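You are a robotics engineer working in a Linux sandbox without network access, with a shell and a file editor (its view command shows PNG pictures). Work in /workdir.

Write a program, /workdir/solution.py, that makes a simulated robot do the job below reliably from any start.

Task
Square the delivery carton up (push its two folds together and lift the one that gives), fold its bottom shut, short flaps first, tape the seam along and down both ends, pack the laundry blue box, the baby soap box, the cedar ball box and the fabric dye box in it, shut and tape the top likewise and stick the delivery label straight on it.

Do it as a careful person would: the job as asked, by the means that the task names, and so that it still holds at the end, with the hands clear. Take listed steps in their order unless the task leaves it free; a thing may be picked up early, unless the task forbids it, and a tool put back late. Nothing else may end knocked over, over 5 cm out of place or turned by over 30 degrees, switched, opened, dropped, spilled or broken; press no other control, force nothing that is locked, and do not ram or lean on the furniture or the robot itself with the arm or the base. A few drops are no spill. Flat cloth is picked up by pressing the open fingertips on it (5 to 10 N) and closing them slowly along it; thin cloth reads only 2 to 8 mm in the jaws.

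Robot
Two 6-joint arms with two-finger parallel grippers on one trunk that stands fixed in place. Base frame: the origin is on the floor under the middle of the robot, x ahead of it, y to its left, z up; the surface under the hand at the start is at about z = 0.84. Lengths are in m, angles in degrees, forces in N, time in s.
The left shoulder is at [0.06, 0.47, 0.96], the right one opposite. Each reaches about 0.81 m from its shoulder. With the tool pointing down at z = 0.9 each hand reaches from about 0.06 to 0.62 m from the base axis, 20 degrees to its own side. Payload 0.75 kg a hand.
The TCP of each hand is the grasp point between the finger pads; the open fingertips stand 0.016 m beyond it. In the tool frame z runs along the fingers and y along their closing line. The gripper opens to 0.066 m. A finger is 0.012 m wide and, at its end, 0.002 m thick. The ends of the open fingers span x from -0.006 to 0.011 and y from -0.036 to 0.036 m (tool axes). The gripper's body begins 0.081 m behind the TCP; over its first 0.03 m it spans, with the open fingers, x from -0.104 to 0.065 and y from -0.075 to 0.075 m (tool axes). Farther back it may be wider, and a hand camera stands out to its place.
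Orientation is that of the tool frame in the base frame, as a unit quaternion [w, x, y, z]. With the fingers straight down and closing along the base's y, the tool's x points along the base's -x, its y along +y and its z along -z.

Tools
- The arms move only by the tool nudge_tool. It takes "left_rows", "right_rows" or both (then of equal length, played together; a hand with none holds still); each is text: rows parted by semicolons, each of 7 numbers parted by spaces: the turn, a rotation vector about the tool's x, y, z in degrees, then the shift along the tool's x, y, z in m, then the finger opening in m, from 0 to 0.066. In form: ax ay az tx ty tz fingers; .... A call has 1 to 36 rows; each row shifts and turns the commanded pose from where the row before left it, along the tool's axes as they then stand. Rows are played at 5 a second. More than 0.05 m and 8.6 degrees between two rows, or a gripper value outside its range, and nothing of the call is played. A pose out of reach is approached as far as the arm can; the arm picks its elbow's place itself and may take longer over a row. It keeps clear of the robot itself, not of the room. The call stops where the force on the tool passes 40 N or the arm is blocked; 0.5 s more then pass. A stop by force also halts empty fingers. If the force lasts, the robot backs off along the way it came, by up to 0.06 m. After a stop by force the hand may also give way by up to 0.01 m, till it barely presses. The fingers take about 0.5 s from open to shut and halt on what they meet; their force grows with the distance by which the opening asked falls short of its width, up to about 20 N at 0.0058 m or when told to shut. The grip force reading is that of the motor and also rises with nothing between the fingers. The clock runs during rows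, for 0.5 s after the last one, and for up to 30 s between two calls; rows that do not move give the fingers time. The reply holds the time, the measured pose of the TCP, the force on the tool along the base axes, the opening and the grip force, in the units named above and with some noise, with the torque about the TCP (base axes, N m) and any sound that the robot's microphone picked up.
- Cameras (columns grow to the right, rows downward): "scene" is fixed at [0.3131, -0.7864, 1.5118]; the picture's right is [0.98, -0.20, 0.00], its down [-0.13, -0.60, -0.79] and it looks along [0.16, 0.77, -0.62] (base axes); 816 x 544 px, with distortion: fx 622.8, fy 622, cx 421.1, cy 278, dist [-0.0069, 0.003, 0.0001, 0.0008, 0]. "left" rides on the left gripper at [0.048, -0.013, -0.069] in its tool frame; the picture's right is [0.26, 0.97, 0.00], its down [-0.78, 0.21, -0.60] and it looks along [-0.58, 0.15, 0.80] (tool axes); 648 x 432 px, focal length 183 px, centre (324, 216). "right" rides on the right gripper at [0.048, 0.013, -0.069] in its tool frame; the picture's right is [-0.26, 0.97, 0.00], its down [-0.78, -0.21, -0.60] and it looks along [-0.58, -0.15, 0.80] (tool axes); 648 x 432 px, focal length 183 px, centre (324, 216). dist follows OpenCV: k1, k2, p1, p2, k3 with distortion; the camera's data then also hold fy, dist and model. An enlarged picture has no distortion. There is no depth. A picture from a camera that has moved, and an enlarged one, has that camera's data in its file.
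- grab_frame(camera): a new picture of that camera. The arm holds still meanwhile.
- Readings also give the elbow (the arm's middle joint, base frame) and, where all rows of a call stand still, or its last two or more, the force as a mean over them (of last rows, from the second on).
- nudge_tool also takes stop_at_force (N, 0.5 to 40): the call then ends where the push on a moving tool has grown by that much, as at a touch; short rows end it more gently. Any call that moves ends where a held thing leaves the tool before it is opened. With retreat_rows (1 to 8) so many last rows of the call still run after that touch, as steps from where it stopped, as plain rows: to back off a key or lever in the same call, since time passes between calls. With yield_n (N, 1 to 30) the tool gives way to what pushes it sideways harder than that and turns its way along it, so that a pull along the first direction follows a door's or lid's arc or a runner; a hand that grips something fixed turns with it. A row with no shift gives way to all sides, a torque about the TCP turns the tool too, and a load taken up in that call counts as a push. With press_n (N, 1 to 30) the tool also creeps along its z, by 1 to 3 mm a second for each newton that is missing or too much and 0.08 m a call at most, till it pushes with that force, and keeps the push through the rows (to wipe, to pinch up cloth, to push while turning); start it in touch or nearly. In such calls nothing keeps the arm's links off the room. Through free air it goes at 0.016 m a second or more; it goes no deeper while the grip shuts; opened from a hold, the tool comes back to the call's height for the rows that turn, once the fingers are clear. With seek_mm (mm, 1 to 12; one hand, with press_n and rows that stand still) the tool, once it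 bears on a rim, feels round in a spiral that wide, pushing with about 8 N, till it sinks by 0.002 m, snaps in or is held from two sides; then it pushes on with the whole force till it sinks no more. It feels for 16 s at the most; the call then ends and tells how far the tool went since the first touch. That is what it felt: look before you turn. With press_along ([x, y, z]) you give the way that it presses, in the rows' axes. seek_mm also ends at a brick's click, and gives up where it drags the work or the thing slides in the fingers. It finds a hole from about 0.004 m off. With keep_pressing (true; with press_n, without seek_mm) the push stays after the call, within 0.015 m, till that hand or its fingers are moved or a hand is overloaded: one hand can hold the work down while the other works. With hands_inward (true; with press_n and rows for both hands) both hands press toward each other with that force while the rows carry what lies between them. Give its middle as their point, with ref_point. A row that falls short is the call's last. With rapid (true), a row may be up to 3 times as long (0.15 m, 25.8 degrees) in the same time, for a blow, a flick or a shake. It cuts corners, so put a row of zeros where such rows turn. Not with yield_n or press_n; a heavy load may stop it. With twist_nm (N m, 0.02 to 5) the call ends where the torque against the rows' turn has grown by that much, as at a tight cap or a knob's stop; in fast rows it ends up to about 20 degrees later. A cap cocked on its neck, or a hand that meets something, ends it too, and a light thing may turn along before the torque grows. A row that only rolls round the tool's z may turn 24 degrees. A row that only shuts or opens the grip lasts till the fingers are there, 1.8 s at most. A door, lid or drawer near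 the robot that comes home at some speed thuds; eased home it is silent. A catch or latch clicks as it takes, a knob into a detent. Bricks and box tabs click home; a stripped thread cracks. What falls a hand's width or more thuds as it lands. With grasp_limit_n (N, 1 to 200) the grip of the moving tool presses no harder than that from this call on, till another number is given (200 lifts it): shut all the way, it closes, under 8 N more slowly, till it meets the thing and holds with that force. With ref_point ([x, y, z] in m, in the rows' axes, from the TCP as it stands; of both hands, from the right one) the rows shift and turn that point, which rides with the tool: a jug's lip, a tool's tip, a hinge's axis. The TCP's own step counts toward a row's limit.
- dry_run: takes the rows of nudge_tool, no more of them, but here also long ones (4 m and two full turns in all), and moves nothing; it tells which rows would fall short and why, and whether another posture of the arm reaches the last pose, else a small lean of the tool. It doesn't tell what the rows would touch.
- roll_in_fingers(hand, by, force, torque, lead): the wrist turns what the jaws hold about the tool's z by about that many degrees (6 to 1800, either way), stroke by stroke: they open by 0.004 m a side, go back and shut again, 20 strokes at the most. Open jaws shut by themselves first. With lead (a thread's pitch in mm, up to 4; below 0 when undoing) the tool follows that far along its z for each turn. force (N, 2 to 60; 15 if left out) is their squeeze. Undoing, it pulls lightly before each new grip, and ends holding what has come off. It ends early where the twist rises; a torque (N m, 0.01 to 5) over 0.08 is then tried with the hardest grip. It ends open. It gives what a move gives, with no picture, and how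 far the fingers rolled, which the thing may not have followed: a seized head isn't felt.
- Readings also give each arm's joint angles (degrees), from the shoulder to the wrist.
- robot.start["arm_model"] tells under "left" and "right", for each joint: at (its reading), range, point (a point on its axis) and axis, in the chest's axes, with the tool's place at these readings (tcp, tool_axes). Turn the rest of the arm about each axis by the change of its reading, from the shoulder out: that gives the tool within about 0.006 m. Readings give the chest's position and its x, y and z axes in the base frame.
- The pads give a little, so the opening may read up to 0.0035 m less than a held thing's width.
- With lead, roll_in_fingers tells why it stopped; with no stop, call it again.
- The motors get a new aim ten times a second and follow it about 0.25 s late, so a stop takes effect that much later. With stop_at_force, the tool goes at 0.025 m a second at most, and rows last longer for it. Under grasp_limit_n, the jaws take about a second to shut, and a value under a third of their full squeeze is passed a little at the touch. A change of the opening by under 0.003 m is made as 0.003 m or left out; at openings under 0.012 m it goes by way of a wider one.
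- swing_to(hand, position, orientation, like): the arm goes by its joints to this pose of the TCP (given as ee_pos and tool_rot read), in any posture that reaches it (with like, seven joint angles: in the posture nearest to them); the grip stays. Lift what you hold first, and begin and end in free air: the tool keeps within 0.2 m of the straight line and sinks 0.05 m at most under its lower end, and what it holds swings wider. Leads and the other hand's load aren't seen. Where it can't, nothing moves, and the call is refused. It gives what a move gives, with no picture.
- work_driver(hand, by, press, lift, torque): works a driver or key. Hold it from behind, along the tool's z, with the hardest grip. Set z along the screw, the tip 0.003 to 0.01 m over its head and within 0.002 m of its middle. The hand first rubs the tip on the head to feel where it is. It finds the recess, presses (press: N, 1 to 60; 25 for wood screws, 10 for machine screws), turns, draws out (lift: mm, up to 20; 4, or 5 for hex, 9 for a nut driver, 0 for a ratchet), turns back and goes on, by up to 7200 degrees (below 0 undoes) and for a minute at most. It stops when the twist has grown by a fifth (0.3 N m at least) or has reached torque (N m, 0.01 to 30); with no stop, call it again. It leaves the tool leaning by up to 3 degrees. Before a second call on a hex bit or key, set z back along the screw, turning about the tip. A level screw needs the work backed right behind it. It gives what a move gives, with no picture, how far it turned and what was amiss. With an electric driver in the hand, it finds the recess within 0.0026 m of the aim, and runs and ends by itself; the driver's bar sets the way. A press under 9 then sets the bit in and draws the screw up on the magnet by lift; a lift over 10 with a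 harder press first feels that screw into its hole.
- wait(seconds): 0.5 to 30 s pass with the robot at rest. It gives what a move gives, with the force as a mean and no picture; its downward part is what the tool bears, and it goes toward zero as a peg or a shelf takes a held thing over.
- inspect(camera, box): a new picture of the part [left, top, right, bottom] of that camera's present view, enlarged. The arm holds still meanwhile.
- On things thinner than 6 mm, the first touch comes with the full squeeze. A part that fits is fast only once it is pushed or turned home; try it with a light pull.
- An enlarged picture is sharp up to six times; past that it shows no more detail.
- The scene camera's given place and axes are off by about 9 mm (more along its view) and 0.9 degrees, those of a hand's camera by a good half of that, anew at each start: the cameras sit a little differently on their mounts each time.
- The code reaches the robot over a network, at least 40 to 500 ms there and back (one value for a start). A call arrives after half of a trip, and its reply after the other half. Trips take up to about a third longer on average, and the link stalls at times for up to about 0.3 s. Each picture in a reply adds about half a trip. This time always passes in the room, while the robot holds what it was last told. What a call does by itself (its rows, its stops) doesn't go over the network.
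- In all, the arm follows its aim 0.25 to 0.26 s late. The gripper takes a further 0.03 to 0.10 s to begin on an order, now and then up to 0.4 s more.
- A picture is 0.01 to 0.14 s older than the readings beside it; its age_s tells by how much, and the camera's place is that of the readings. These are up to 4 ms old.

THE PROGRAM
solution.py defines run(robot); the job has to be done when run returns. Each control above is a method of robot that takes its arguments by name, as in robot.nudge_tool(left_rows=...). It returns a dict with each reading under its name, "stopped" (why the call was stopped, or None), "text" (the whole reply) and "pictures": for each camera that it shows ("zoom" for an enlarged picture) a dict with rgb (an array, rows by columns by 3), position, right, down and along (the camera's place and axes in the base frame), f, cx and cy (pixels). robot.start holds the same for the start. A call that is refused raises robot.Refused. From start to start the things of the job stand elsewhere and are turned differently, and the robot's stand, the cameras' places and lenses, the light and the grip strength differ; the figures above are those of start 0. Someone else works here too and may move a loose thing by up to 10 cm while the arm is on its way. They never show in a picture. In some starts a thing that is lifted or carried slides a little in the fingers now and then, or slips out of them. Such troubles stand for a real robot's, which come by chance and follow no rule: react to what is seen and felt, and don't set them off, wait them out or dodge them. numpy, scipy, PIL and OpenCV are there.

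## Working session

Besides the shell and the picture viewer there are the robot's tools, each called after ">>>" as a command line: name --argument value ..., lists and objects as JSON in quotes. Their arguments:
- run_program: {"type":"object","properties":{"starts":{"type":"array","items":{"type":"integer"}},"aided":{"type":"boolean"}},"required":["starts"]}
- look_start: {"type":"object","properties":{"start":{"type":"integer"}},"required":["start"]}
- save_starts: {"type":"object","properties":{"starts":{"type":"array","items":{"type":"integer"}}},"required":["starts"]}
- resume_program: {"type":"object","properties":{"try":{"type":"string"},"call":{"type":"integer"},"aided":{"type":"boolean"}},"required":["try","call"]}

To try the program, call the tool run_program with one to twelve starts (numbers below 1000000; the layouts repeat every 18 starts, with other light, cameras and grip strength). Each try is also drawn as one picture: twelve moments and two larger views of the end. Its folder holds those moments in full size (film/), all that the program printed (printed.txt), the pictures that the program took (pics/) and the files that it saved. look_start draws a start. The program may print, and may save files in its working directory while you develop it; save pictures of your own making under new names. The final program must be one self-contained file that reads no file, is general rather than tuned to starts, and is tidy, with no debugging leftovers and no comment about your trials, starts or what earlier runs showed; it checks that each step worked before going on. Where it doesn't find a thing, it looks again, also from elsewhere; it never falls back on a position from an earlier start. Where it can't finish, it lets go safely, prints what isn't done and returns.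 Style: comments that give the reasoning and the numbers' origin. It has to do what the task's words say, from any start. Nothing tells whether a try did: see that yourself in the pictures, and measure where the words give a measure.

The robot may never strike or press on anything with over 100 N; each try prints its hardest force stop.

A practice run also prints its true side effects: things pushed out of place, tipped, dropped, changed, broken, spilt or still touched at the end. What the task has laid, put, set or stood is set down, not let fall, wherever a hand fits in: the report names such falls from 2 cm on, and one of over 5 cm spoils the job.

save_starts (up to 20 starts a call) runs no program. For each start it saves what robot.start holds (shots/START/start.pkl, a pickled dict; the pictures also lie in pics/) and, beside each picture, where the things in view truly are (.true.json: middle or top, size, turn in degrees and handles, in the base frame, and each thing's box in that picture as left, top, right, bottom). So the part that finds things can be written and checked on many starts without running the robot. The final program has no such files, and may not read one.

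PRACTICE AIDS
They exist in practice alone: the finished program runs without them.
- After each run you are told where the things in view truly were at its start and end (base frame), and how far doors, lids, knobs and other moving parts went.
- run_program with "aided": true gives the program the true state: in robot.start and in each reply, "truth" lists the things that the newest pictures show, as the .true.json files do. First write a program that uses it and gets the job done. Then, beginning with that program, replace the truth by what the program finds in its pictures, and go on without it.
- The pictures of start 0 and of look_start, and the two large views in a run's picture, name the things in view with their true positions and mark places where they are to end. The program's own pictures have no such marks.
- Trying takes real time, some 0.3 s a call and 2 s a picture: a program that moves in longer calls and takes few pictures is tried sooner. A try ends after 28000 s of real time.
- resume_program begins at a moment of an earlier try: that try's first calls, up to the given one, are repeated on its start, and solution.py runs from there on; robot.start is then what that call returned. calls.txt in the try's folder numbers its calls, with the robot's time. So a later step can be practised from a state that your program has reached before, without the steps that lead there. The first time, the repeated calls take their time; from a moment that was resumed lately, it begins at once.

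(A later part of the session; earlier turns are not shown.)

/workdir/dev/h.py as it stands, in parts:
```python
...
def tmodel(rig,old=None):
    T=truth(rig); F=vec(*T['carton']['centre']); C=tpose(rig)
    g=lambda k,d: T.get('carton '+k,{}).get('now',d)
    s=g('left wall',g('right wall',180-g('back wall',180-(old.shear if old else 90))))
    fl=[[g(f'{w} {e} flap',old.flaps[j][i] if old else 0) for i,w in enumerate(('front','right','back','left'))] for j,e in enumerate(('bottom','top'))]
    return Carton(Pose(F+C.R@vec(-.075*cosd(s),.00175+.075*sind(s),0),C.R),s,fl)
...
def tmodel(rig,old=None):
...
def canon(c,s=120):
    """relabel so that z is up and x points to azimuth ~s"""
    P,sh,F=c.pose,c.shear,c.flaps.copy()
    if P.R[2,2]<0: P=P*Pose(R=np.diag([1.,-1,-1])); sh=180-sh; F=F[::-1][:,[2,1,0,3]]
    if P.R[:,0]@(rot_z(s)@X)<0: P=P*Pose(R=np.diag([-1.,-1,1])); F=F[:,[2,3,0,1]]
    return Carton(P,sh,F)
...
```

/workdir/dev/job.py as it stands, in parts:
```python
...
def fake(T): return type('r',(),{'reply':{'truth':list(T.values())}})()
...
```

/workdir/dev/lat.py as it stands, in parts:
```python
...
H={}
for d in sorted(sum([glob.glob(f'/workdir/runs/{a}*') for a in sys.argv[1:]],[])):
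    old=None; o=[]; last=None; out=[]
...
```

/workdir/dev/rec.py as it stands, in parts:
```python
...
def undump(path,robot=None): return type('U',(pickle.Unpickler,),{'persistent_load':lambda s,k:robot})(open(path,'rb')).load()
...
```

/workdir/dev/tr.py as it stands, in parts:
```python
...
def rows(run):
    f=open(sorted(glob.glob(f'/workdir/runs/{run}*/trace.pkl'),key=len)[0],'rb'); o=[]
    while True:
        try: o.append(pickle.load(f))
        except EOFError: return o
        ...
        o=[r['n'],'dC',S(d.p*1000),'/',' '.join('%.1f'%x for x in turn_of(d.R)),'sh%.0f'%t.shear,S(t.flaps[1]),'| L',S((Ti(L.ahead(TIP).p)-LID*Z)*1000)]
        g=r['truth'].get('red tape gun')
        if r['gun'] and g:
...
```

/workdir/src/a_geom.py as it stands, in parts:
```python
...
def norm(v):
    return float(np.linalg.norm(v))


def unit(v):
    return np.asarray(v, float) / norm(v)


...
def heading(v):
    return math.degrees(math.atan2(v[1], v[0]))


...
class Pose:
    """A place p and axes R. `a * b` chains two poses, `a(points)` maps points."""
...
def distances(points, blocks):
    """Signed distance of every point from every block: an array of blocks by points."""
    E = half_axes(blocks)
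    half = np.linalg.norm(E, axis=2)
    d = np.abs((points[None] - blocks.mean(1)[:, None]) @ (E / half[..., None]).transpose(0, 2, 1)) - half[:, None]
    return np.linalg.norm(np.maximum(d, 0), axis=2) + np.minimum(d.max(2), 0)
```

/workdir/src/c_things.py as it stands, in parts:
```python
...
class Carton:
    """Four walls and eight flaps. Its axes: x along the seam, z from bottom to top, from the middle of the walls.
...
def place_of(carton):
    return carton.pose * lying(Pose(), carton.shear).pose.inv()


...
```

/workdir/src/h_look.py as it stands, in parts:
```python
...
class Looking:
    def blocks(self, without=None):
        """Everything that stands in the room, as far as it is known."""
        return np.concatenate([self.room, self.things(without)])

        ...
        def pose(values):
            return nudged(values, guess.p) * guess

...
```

```bash
cd /workdir/dev; grep -n "== square" ../runs/116_*/log.txt; for r in 25 22 ; do echo $r; python3 tr.py 116_start$r 62 84 | cut -c1-150 | tail -17; done; python3 tr.py 116_start32 189 203 | cut -c1-150; python3 - <<'E'
from job import *
for r in (32,22,25,21,19):
    j=undump(f'/workdir/runs/116_start{r}/before_square.pkl'); p=place_of(j.carton)
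    print(r,p.p.round(4),'gap',distances(p([(-.04,-LONG/2-WIDE,.005)]),j.boards[0].blocks()).min().round(4), j.boards[0].pose.p.round(3), heading(j.boards[0].pose.R[:,0]))
E
```

```text
../runs/116_start19/log.txt:13:== square call 58 t=70 made 57
../runs/116_start21/log.txt:13:== square call 59 t=75 made 58
../runs/116_start22/log.txt:13:== square call 57 t=75 made 56
../runs/116_start24/log.txt:13:== square call 61 t=75 made 60
../runs/116_start25/log.txt:13:== square call 56 t=69 made 55
../runs/116_start32/log.txt:13:== square call 60 t=75 made 59
../runs/116_start35/log.txt:13:== square call 61 t=77 made 60
../runs/116_start9/log.txt:13:== square call 57 t=64 made 56
25
68 dC 0 1 0 / 0.0 0.0 2.0 sh2 0 0 0 0 | L 71 1 -191 | R -159 5 -93 op 0 66
69 dC 0 1 0 / 0.0 0.0 2.0 sh2 0 0 0 0 | L 73 2 -191 | R -159 5 -93 op 0 66
70 dC 0 1 0 / 0.0 0.0 2.0 sh2 0 0 0 0 | L 76 -3 -192 | R -159 5 -93 op 0 66
71 dC 0 1 0 / 0.0 0.0 2.0 sh2 0 0 0 0 | L 76 -3 -192 | R -159 5 -93 op 0 66
72 dC -1 1 1 / -0.1 -0.6 2.0 sh2 0 0 0 0 | L 75 -2 -182 | R -158 5 -93 op 0 66
73 dC -1 1 1 / -0.1 -0.6 1.3 sh2 0 0 0 0 | L 74 -3 -177 | R -158 4 -92 op 0 66
74 dC 1 0 2 / -0.0 0.2 -0.1 sh2 0 0 0 0 | L 74 -3 -177 | R -152 3 -90 op 0 66
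75 dC 2 9 2 / -0.1 0.3 0.0 sh9 0 0 0 0 | L 73 -12 -177 | R -152 17 -93 op 0 66
76 dC 5 21 2 / -0.5 0.3 0.0 sh18 0 0 0 0 | L 70 -23 -177 | R -151 33 -92 op 0 66
77 dC 19 46 2 / -0.1 0.3 -0.1 sh40 0 0 0 0 | L 57 -48 -177 | R -139 59 -93 op 0 66
78 dC 128 52 1 / -0.0 0.2 -0.1 sh133 0 0 0 1 | L -52 -56 -177 | R -47 77 -92 op 0 66
79 dC 128 52 2 / -0.1 0.3 -0.1 sh133 0 0 0 2 | L -52 -55 -177 | R -46 77 -91 op 0 66
80 dC 76 72 2 / 0.0 0.3 0.1 sh89 0 0 0 1 | L 0 -75 -177 | R -134 114 -96 op 0 66
81 dC 76 73 2 / 0.1 0.2 0.1 sh89 0 0 0 1 | L 1 -49 -223 | R -180 152 -96 op 0 66
82 dC 7 1 2 / 0.1 0.2 0.1 sh89 0 0 0 1 | L 2 -49 -223 | R -180 153 -95 op 66 66
83 dC 7 0 2 / 0.1 0.3 0.1 sh89 0 0 0 1 | L 20 54 -264 | R -180 154 -95 op 66 66
84 dC 7 0 2 / 0.1 0.3 0.1 sh89 0 0 0 1 | L 136 206 -147 | R -180 154 -95 op 66 66
22
68 dC 0 1 0 / -0.0 0.0 0.3 sh2 0 0 0 0 | L 101 -7 -193 | R -159 3 -91 op 0 66
69 dC 0 1 0 / -0.0 0.0 1.4 sh2 0 0 0 0 | L 101 0 -194 | R -159 4 -92 op 0 66
70 dC 0 1 0 / -0.0 0.0 1.6 sh2 0 0 0 0 | L 99 4 -193 | R -159 5 -92 op 0 66
71 dC 0 2 0 / -0.1 -0.0 1.8 sh2 0 0 0 0 | L 100 -3 -194 | R -159 5 -92 op 0 66
72 dC 0 2 0 / -0.1 -0.0 1.8 sh2 0 0 0 0 | L 101 -3 -193 | R -159 4 -92 op 0 66
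73 dC -1 1 2 / 0.0 -1.1 2.0 sh2 0 0 0 0 | L 99 -2 -183 | R -158 5 -92 op 0 66
74 dC -1 0 2 / -0.1 -1.1 0.2 sh2 0 0 0 0 | L 98 -3 -182 | R -158 3 -91 op 0 66
75 dC 0 0 2 / 0.0 -1.1 0.1 sh2 0 0 0 0 | L 98 -3 -182 | R -152 4 -89 op 0 66
76 dC 1 8 3 / 0.0 -1.0 -0.0 sh8 0 0 0 0 | L 98 -11 -182 | R -152 17 -90 op 0 66
77 dC 4 19 2 / 0.0 -1.1 0.2 sh16 0 0 0 0 | L 94 -21 -181 | R -152 32 -90 op 0 66
78 dC 18 45 3 / -0.1 -1.0 -0.0 sh39 0 0 0 0 | L 80 -47 -181 | R -139 58 -91 op 0 66
79 dC 126 54 5 / 0.2 -1.0 0.0 sh131 0 0 0 0 | L -28 -57 -181 | R -48 78 -94 op 0 66
80 dC 127 53 5 / 0.4 -1.0 0.0 sh132 0 0 0 0 | L -29 -57 -181 | R -47 78 -94 op 0 66
81 dC 73 72 4 / 0.0 -1.0 0.1 sh88 0 0 0 0 | L 25 -75 -181 | R -132 115 -93 op 0 66
82 dC 73 72 4 / 0.0 -1.0 0.1 sh88 0 0 0 0 | L 23 -45 -228 | R -178 154 -93 op 0 66
83 dC 5 0 4 / 0.0 -1.0 0.1 sh88 0 0 0 0 | L 24 -46 -229 | R -178 155 -93 op 66 66
84 dC 5 0 4 / 0.1 -1.0 0.1 sh88 0 0 0 0 | L 61 57 -253 | R -178 156 -93 op 66 66
189 dC 0 0 0 / -0.1 0.1 0.1 sh2 0 0 0 0 | L 85 8 -194 | R -159 17 -93 op 0 66
190 dC 0 0 0 / -0.1 0.1 0.1 sh2 0 0 0 0 | L 85 3 -195 | R -159 17 -93 op 0 66
191 dC 0 0 0 / -0.1 0.1 0.1 sh2 0 0 0 0 | L 85 7 -192 | R -159 17 -93 op 0 66
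192 dC 0 0 0 / -0.1 0.1 0.1 sh2 0 0 0 0 | L 85 7 -192 | R -159 17 -94 op 0 66
193 dC 0 0 0 / -0.2 0.1 1.2 sh2 0 0 0 0 | L 87 -8 -192 | R -159 4 -92 op 0 66
194 dC -1 1 0 / -0.3 -0.1 1.5 sh2 0 0 0 0 | L 86 -1 -191 | R -159 4 -92 op 0 66
195 dC -1 1 0 / -0.2 -0.2 1.7 sh2 0 0 0 0 | L 84 5 -191 | R -159 4 -92 op 0 66
196 dC -1 1 0 / -0.2 -0.2 2.0 sh2 0 0 0 0 | L 85 0 -193 | R -159 4 -92 op 0 66
197 dC -1 1 0 / -0.2 -0.2 2.0 sh2 0 0 0 0 | L 84 0 -194 | R -160 4 -92 op 0 66
198 dC -1 1 1 / -0.3 -0.9 2.1 sh2 0 0 0 0 | L 83 0 -182 | R -159 4 -92 op 0 66
199 dC -1 1 2 / -0.4 -1.2 1.6 sh2 0 0 0 0 | L 83 -3 -181 | R -159 4 -91 op 0 66
200 dC 1 0 2 / -0.4 -0.1 0.2 sh2 0 0 0 0 | L 83 -3 -182 | R -152 3 -92 op 0 66
201 dC 2 7 2 / -0.2 -0.1 0.2 sh8 0 0 0 0 | L 83 -11 -182 | R -152 17 -93 op 0 66
202 dC 5 19 2 / -0.2 -0.1 0.1 sh17 0 0 0 0 | L 80 -22 -182 | R -151 32 -93 op 0 66
203 dC 19 44 3 / -0.4 0.2 0.1 sh39 0 0 0 0 | L 67 -47 -182 | R -140 59 -94 op 0 66
32 [ 0.491 -0.166  0.84 ] gap 0.0137 [ 0.516 -0.519  0.85 ] 0.39572667338476364
22 [ 0.546 -0.166  0.84 ] gap 0.0398 [ 0.566 -0.545  0.85 ] 0.3513739576403323
25 [ 0.444 -0.112  0.84 ] gap 0.0348 [ 0.458 -0.486  0.85 ] 0.1641910590326814
21 [ 0.447 -0.013  0.84 ] gap 0.0342 [ 0.483 -0.385  0.85 ] 2.2547829794118983
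19 [ 0.453 -0.121  0.84 ] gap 0.009 [ 0.466 -0.475  0.851] -5.392716244629582
```

```bash
cd /workdir/dev; sed -n '/== square/,/== turn/p' ../runs/116_start22/log.txt | cut -c1-170 | head -24; python3 tr.py 116_start22 150 162 | cut -c1-150; python3 tr.py 116_start21 294 301; python3 tr.py 116_start25 303 310
```

```text
== square call 57 t=75 made 56
[63] see carton 0.96 [546 -241 846] s 90 sh 2 [0 0 0 0] err [-0.1 -0.4 0.1] -0.1 0.1 [0 0 0 0]
[89] see carton 0.97 [550 -168 919] s 89 sh 88 [0 0 0 0] err [0.1 -0.2 0.1] 0.1 0.1 [0 0 0 0]
! square the carton up: not yet
[95] see carton 0.94 [551 -168 919] s 89 sh 88 [0 0 0 0] err [0.3 -0.7 0.5] 0.1 0.2 [0 0 0 0]
[108] see carton 0.82 [437 -170 967] s 118 sh 92 [-1 -2 0 1] err [0.3 -0.3 0.4] 0.1 0.2 [-1 -1 0 1]
== short call 108 t=140 made 107
[115] see carton 0.79 [435 -170 966] s 118 sh 91 [0 -2 1 1] err [-1.4 -0.4 -0.1] -0.1 -0.2 [0 -2 1 1]
[124] see carton 0.80 [434 -172 967] s 120 sh 92 [-1 67 -1 65] err [-0. -0.2 0.2] 0.0 0.2 [-1 2 0 -2]
== crease call 124 t=165 made 123
[144] see carton 0.79 [437 -173 967] s 119 sh 92 [1 90 -2 89] err [0.4 0.1 0.4] -0.3 -0.3 [1 0 -1 3]
== long call 144 t=198 made 143
[152] see carton 0.89 [438 -173 966] s 119 sh 93 [1 91 -2 84] err [1.1 -0.1 -0.1] -0.2 -0.1 [0 1 -1 -2]
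[160] see carton 0.80 [449 -177 967] s 129 sh 92 [24 92 41 86] err [0.5 -0.3 0.3] -0.2 0.3 [4 1 0 -2]
[170] see carton 0.81 [452 -176 967] s 130 sh 92 [56 90 52 90] err [1.2 -0.4 0.2] 0.2 0.2 [3 0 -1 2]
== tape call 170 t=234 made 169
! slide the carton back: the right hand cannot reach the end of the carton
 at call 170 shift_carton:32 < <lambda>:69 < attempt:80
[177] see carton 0.80 [451 -176 966] s 130 sh 92 [56 91 51 90] err [0.8 -0.4 0.2] 0.2 0.3 [3 0 -2 2]
[179] see gun 0.80 err [3.3 1. -0.1] yaw 0.3
[181] see gun 0.79 err [2. 1.5 -0. ] yaw 0.4
[190] see gun 0.80 err [2.1 0.8 -0.1] yaw 0.3
[192] see gun 0.53 err [1.4 1.4 -0.1] yaw 0.2
[205] see gun held 0.61 roller err [-3 -1 5] piv 0.5 true -0.3 [-71 18 -54]
150 dC 0 0 0 / -0.0 -0.1 0.3 sh93 0 91 0 86 | L 82 -106 76 | R 88 98 73 op 0 66
151 dC 0 0 0 / -0.0 -0.0 0.3 sh93 0 91 0 86 | L 82 -106 76 | R 88 98 73 op 0 66
152 dC 0 0 0 / -0.0 -0.0 0.3 sh93 0 91 0 86 | L 82 -106 76 | R 88 98 73 op 0 66
153 dC 0 0 0 / -0.0 -0.0 0.3 sh93 0 91 0 86 | L 81 -105 54 | R 87 99 54 op 0 66
154 dC 0 0 0 / -0.0 -0.0 0.3 sh93 0 91 0 86 | L 82 -107 52 | R 88 99 52 op 0 66
155 dC 0 0 0 / -0.0 -0.0 0.3 sh93 0 91 0 86 | L 82 -107 53 | R 89 100 52 op 0 66
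156 dC 0 0 0 / -0.0 -0.0 0.3 sh93 0 91 0 86 | L 82 -107 53 | R 90 99 55 op 0 66
157 dC -9 -8 0 / -0.1 0.1 10.2 sh92 20 91 41 88 | L 83 -60 54 | R 104 35 46 op 0 66
158 dC -9 -8 0 / -0.0 0.1 10.2 sh92 20 91 41 88 | L 83 -60 54 | R 104 35 46 op 0 66
159 dC -9 -8 0 / -0.0 0.1 10.4 sh92 20 91 41 88 | L 83 -60 54 | R 103 35 46 op 0 66
160 dC -9 -8 0 / -0.1 0.2 10.4 sh92 20 91 41 88 | L 83 -60 54 | R 103 35 46 op 0 66
161 dC -8 -7 0 / -0.1 0.5 10.7 sh92 90 91 90 90 | L 87 -22 8 | R 104 14 6 op 0 66
162 dC -9 -8 0 / -0.1 0.1 10.7 sh92 90 90 90 90 | L 88 -21 8 | R 104 15 5 op 0 66
294 dC 2 -2 0 / 0.1 -0.2 0.4 sh92 90 93 90 94 | L 87 -62 9 | ro 100 -6 14 ax 2 0 defl 4 0 -4
295 dC 1 -2 0 / 0.1 -0.1 0.4 sh92 90 93 90 94 | L 87 -62 9 | ro 99 -6 14 ax 2 0 defl 4 0 -4
296 dC 2 -1 0 / -0.2 -0.2 0.5 sh92 90 93 90 94 | L 87 -62 9 | ro 101 1 13 ax 3 1 defl 2 0 -7
297 dC 2 -1 0 / -0.2 -0.2 0.5 sh92 90 93 90 94 | L 87 -62 9 | ro 103 2 18 ax 3 1 defl 4 0 -6
298 dC 1 -1 0 / -0.2 -0.2 0.4 sh92 90 93 90 93 | L 87 -62 9 | ro 118 0 6 ax 2 -1 defl 7 1 0
299 dC 1 -1 0 / -0.3 -0.3 0.5 sh92 90 93 90 93 | L 87 -62 9 | ro 125 3 -4 ax 1 0 defl 20 3 -1 rip
300 dC 1 -1 0 / -0.3 -0.3 0.5 sh92 90 93 90 93 | L 87 -62 9 | ro 125 3 -15 ax 1 1 defl 32 5 -12
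301 dC 1 -1 0 / -0.3 -0.3 0.5 sh92 90 93 90 92 | L 87 -62 9 | ro 127 55 112 ax 1 2 defl 4 0 -4 snap
303 dC 2 0 1 / -0.1 0.1 0.2 sh93 90 93 90 91 | L 87 -61 8 | ro 101 -3 17 ax -2 0 defl 4 -1 -3
304 dC 2 0 0 / -0.3 -0.2 0.4 sh93 90 93 90 91 | L 87 -61 8 | ro 105 -13 15 ax -2 0 defl 5 -1 -4
305 dC 2 0 0 / -0.3 -0.2 0.4 sh93 90 93 90 91 | L 87 -61 8 | ro 102 -11 17 ax -1 1 defl 4 -1 -4
306 dC 2 4 0 / -0.4 -0.1 0.4 sh93 90 93 90 91 | L 87 -65 8 | ro 118 -15 5 ax -1 0 defl 4 -1 3
307 dC 2 3 0 / -0.4 -0.2 0.4 sh93 90 93 90 91 | L 87 -64 8 | ro 122 -10 -11 ax -2 1 defl 16 3 -8
308 dC 2 3 0 / -0.4 -0.2 0.4 sh93 90 93 90 90 | L 87 -64 8 | ro 123 -11 -12 ax -2 1 defl 26 5 -9
309 dC 1 2 0 / -0.4 -0.1 0.4 sh93 90 93 90 90 | L 87 -63 8 | ro 123 -13 -14 ax -3 1 defl 32 6 -11
310 dC 1 2 0 / -0.4 -0.1 0.4 sh93 90 93 90 90 | L 87 -63 8 | ro 121 39 112 ax -3 2 defl 3 0 -4 snap
```

```bash
cd /workdir/dev; cat > /tmp/rips.py <<'E'
import sys; sys.path.insert(0,'/workdir/dev')
from tr import *
for d in sorted(sum([glob.glob(f'/workdir/runs/{a}*') for a in sys.argv[1:]],[])):
  old=None; o=[]; prev=None
  for r in rows(d[14:]):
    if not r['carton']: continue
    B=Carton(Pose(*r['carton'][:2]),*r['carton'][2:]); g=r['truth'].get('red tape gun')
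    if not r['gun']:
        if len(o)>5: print(d[14:].replace('start',''),' '.join(o))
        o=[]; continue
    if not g: continue
    t=old=tmodel(fake(r['truth']),old) or old
    t=canon(t,B.seam); Ti=t.pose.inv(); R=Pose(*r['arms'][1][:2])
    P=R.inv(); c=P(g['centre']); u=unit(c-P(g['handles'][0])-.0165*Y); w=unit(np.cross(u,Y)); G=R*Pose(c,np.column_stack([u,np.cross(w,u),w]))
    ro=(Ti(G(ROLLER))-LID*Z)*1000; H=' '.join(r['heard']); n=len(re.findall(r'\brip\b',H)); s='r'*n+'S'*('snap' in H)
    if abs(ro[0])<140 and abs(ro[1])<30 and -70<ro[2]<25:
        x='%d'%ro[0] if ro[2]>5 and abs(ro[0])<120 else 'z%d'%ro[2]
        if abs(ro[0])>129 or ro[2]>15.5: x='('+x+')'
        if s or prev is None or norm(ro-prev)>2.5: o.append(x+s); prev=ro
E
python3 /tmp/rips.py 116_start21 116_start25 116_start9 116_start35
```

```text
116_21 (z-52) (z-50) z-43r z-41r z-42 z-44 z-27r z-24 z-10r z-1 z4r (z2) -102 -105 (-103) -103 -101 (-101) -102 (-101) -103 -99 (-100) -105 -102 (-103) -100 -84 -82r -70r -63 -48r -29 (-21) (-27) (-26) (-31) -28 -29 -26 (-27) -26 -29 -11r 9r 28r 49r 71r 91r 103 104 (101) 101 (101) 107 104 100 99 101 (103) 117 z-3r z-14
116_21 (z-56) (z-53) z-42r z-46 z-31r z-28 z-13r z-10 (z0) -105 (-106) -104r -103 -101 -90r -84 -71r -63 -50r -31 (-23) (-27) (-29) -28 (-29) -29 -29 (-28) (-28) (-29) -26 -29 -31 -11r -9 -10 6r 29r 49r 68r 87r 104r z10 z7 (z-26) (z-23) z-20r z-17r z-23r z-29 z-47r (z-56) (z-55)
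116_21 z-49r z-33r z-15r (z-3) -107 (-107) -100r -102 -90r -86 -75r -67 -55r -38r -35 -31 -16r -12 3r 23r 43r 60r 83r 96r 98 119 z7 (z-26) z-18r z-18 z-14r z-25r z-30 z-47 (z-58)r (z-54) (z-53) (z-39) z-26r z-28 z-49r z-50rS (z-59) (z-54)
116_21 z-37r z-40 z-42r z-32r z-23 z-1r z1r z1 (z6) (-103) -95 -101 -103 (-105) (-106) (-102) (-106) -95r -98r -100 -86r -83 -68r -65 -51r -45 -32r -28 -7r -11 3r 8 27r 46r 70r 85 90r (87) (88) 93 86r 86 89r 107 107 106 (89) (98) (97) 96 98 (101) (95) (96) 96 97 (112) z14 (z-15) z-13r z-5 z-18 z-22r z-41r (z-53) (z-48)
116_25 (z-51) (z-47) z-36r z-38 z-36 z-39 z-25r z-8r z4 -112 -108r -107 (z2) -100 -104 -103 -98 (-100)r -104 -101 (-101) -101r -97 -79r -63 (-60) (-64) (-65) -62 (-65) -62 -62 (-60) -65 -66 -60 (-63) -62 -62 -45r -28 (-23) (-29) -26 (-25) -25 -26 (-29) -23 -25 (-27) -25 -25 -8 (-3) (-8) -7 (-8) -5r 11r 29r 53r 71r 89r 105 (104) (102) (100) 104 (102) 117 z-10 z-13
116_25 (z-52) (z-48) z-42r z-23 (z-31) (z-28) (z-63) (z-57) z-48r z-28r z-26 z-9r (z3)r -101 -103 (-103) -101 -99 (-101) -105 -102 (-101) -97r -98 -80r -69r -63 -44r -27 (-22) (-29) -27 (-28) -26 -26 (-26) -28 (-26) -24 -24 -30 -8r 7r 29r 48r 69r 89r 104 (105) (102) (103) 105 (99) 102 103 (104) 107 108 118 (z6) (z-26) z-20r z-15 z-25r z-31 z-49r (z-58) (z-56)
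116_25 (z-56) z-39r z-44r z-46 z-32r z-26 z-25 z-10r (z0) -109 -107 (-106) -103r -101 -85r -69r -64 -51r -48 -30r -12r -11 6r 27r 49r 69r 89r 102 (100) (99) (101) 102 103 (99) (96) 99 (101) 104 104 104 117 (z7) (z-21) (z-24) z-16r z-15 z-20r z-16 z-13 z-25r z-49r (z-57) (z-51)
116_35 z-41r z-44 z-48 z-52 z-38r z-36 z-9 (z-4)r (z-6) (z-8) -113 -111 -109 -109 -108r (z1) -108 (-109) -100 -105 -105 (-106) -105 -107 (-106) -100 (-110) (-110) (-108) (-103) (-107) -101 -101 -91r -85 -72r -68 -51r -33 (-21) (-33) (-29) (-34) -31 -31 (-34) (-32) (-31) (-33) -29 -31 -11r 2r 6 25r 44r 66r 84r 101r (119) z11 (z-18) z-16r z-8 z-17r z-25 z-46r (z-53) (z-50)
116_35 z-40r z-40r z-44 z-30r z-26 z-9r (z1) (-107) (-111) -99r -102 -104 -92r -88 -70r -50 -48 (-53) (-54) (-51) (-54) -49 -49 (-54) (-53) (-49) (-53) -49 -37r -31 -11r -8 -14 2r 25r 45r 66r 84r 99r (118) z14 (z-20) z-18r z-8 z-19r z-23 z-40r (z-53) (z-48)
116_9 (z-55) (z-53) (z-51) z-45r z-49 z-55 z-43 z-37r z-15r z-12 (z-1) (-109) (-89) (-92) (-103) (-109) -102r -104 -88r -74 -68 (-63) (-71) (-67) (-70) -64 -69 (-73) (-67) (-70) -65 -66 -54r -36r -32 -29 -12r 2r 4 27r 46r 63r 85r 100r (118) (z16) (z-18) z-11r z-9 z-23r z-45r (z-53)
116_9 (z-54) (z-48) z-41r z-45 z-49 z-33r z-27 z-12r (z2) (-108) (-112) -102 -106r -107 -83r -80 -84 -85 -75r -70 -58r -49 -30r -28 -26 -13r -11 -13 2r 27r 47r 67r 85r 100r (z16) z15 (z-18) z-13r z-10 z-4 z-17 z-21r z-41r (z-52) (z-47)
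116_9 (z-53) z-47r z-30r z-15r z-12 (z2) (-107) (-110) (-109) -102r -106 -107 -86r -69 (-68) (-74) (-71) (-72) -67 -69 (-72) (-73) (-70) (-73) -66 -68 -58r -52 -37r -30 -28 -13r 0r 3 25r 45r 66r 84r 101r (119) z15 (z-18) z-13r z-7 z-17 z-22r z-41r (z-50) (z-48)
```

```bash
cd /workdir; wc -l src/*.py; ls dev
```

```text
   176 src/a_geom.py
   362 src/b_arm.py
   116 src/c_things.py
    77 src/d_ways.py
   212 src/e_see.py
    87 src/f_calibrate.py
   306 src/h_look.py
   106 src/l_square.py
   157 src/m_close.py
   327 src/n_tape.py
    81 src/o_turn.py
   198 src/p_pack.py
    77 src/q_label.py
   154 src/z_job.py
  2436 total
__pycache__
aid.py
cal1.py
cal2.py
cal3.py
cal4.py
cal5.py
cal6.py
cal7.py
casts.py
drv.py
dry.py
ed.py
exp_lip.py
fast.py
gh.py
h.py
job.py
kin.py
lat.py
lib.py
lid.py
mont.py
obs.pkl
p.sh
rec.py
rect.py
search1.py
search2.py
search3.py
show.py
state
sum.py
sysid.py
t1.py
tapes.py
tints.py
tp.py
tr.py
tv.py
two.py
tx.py
vis.py
```

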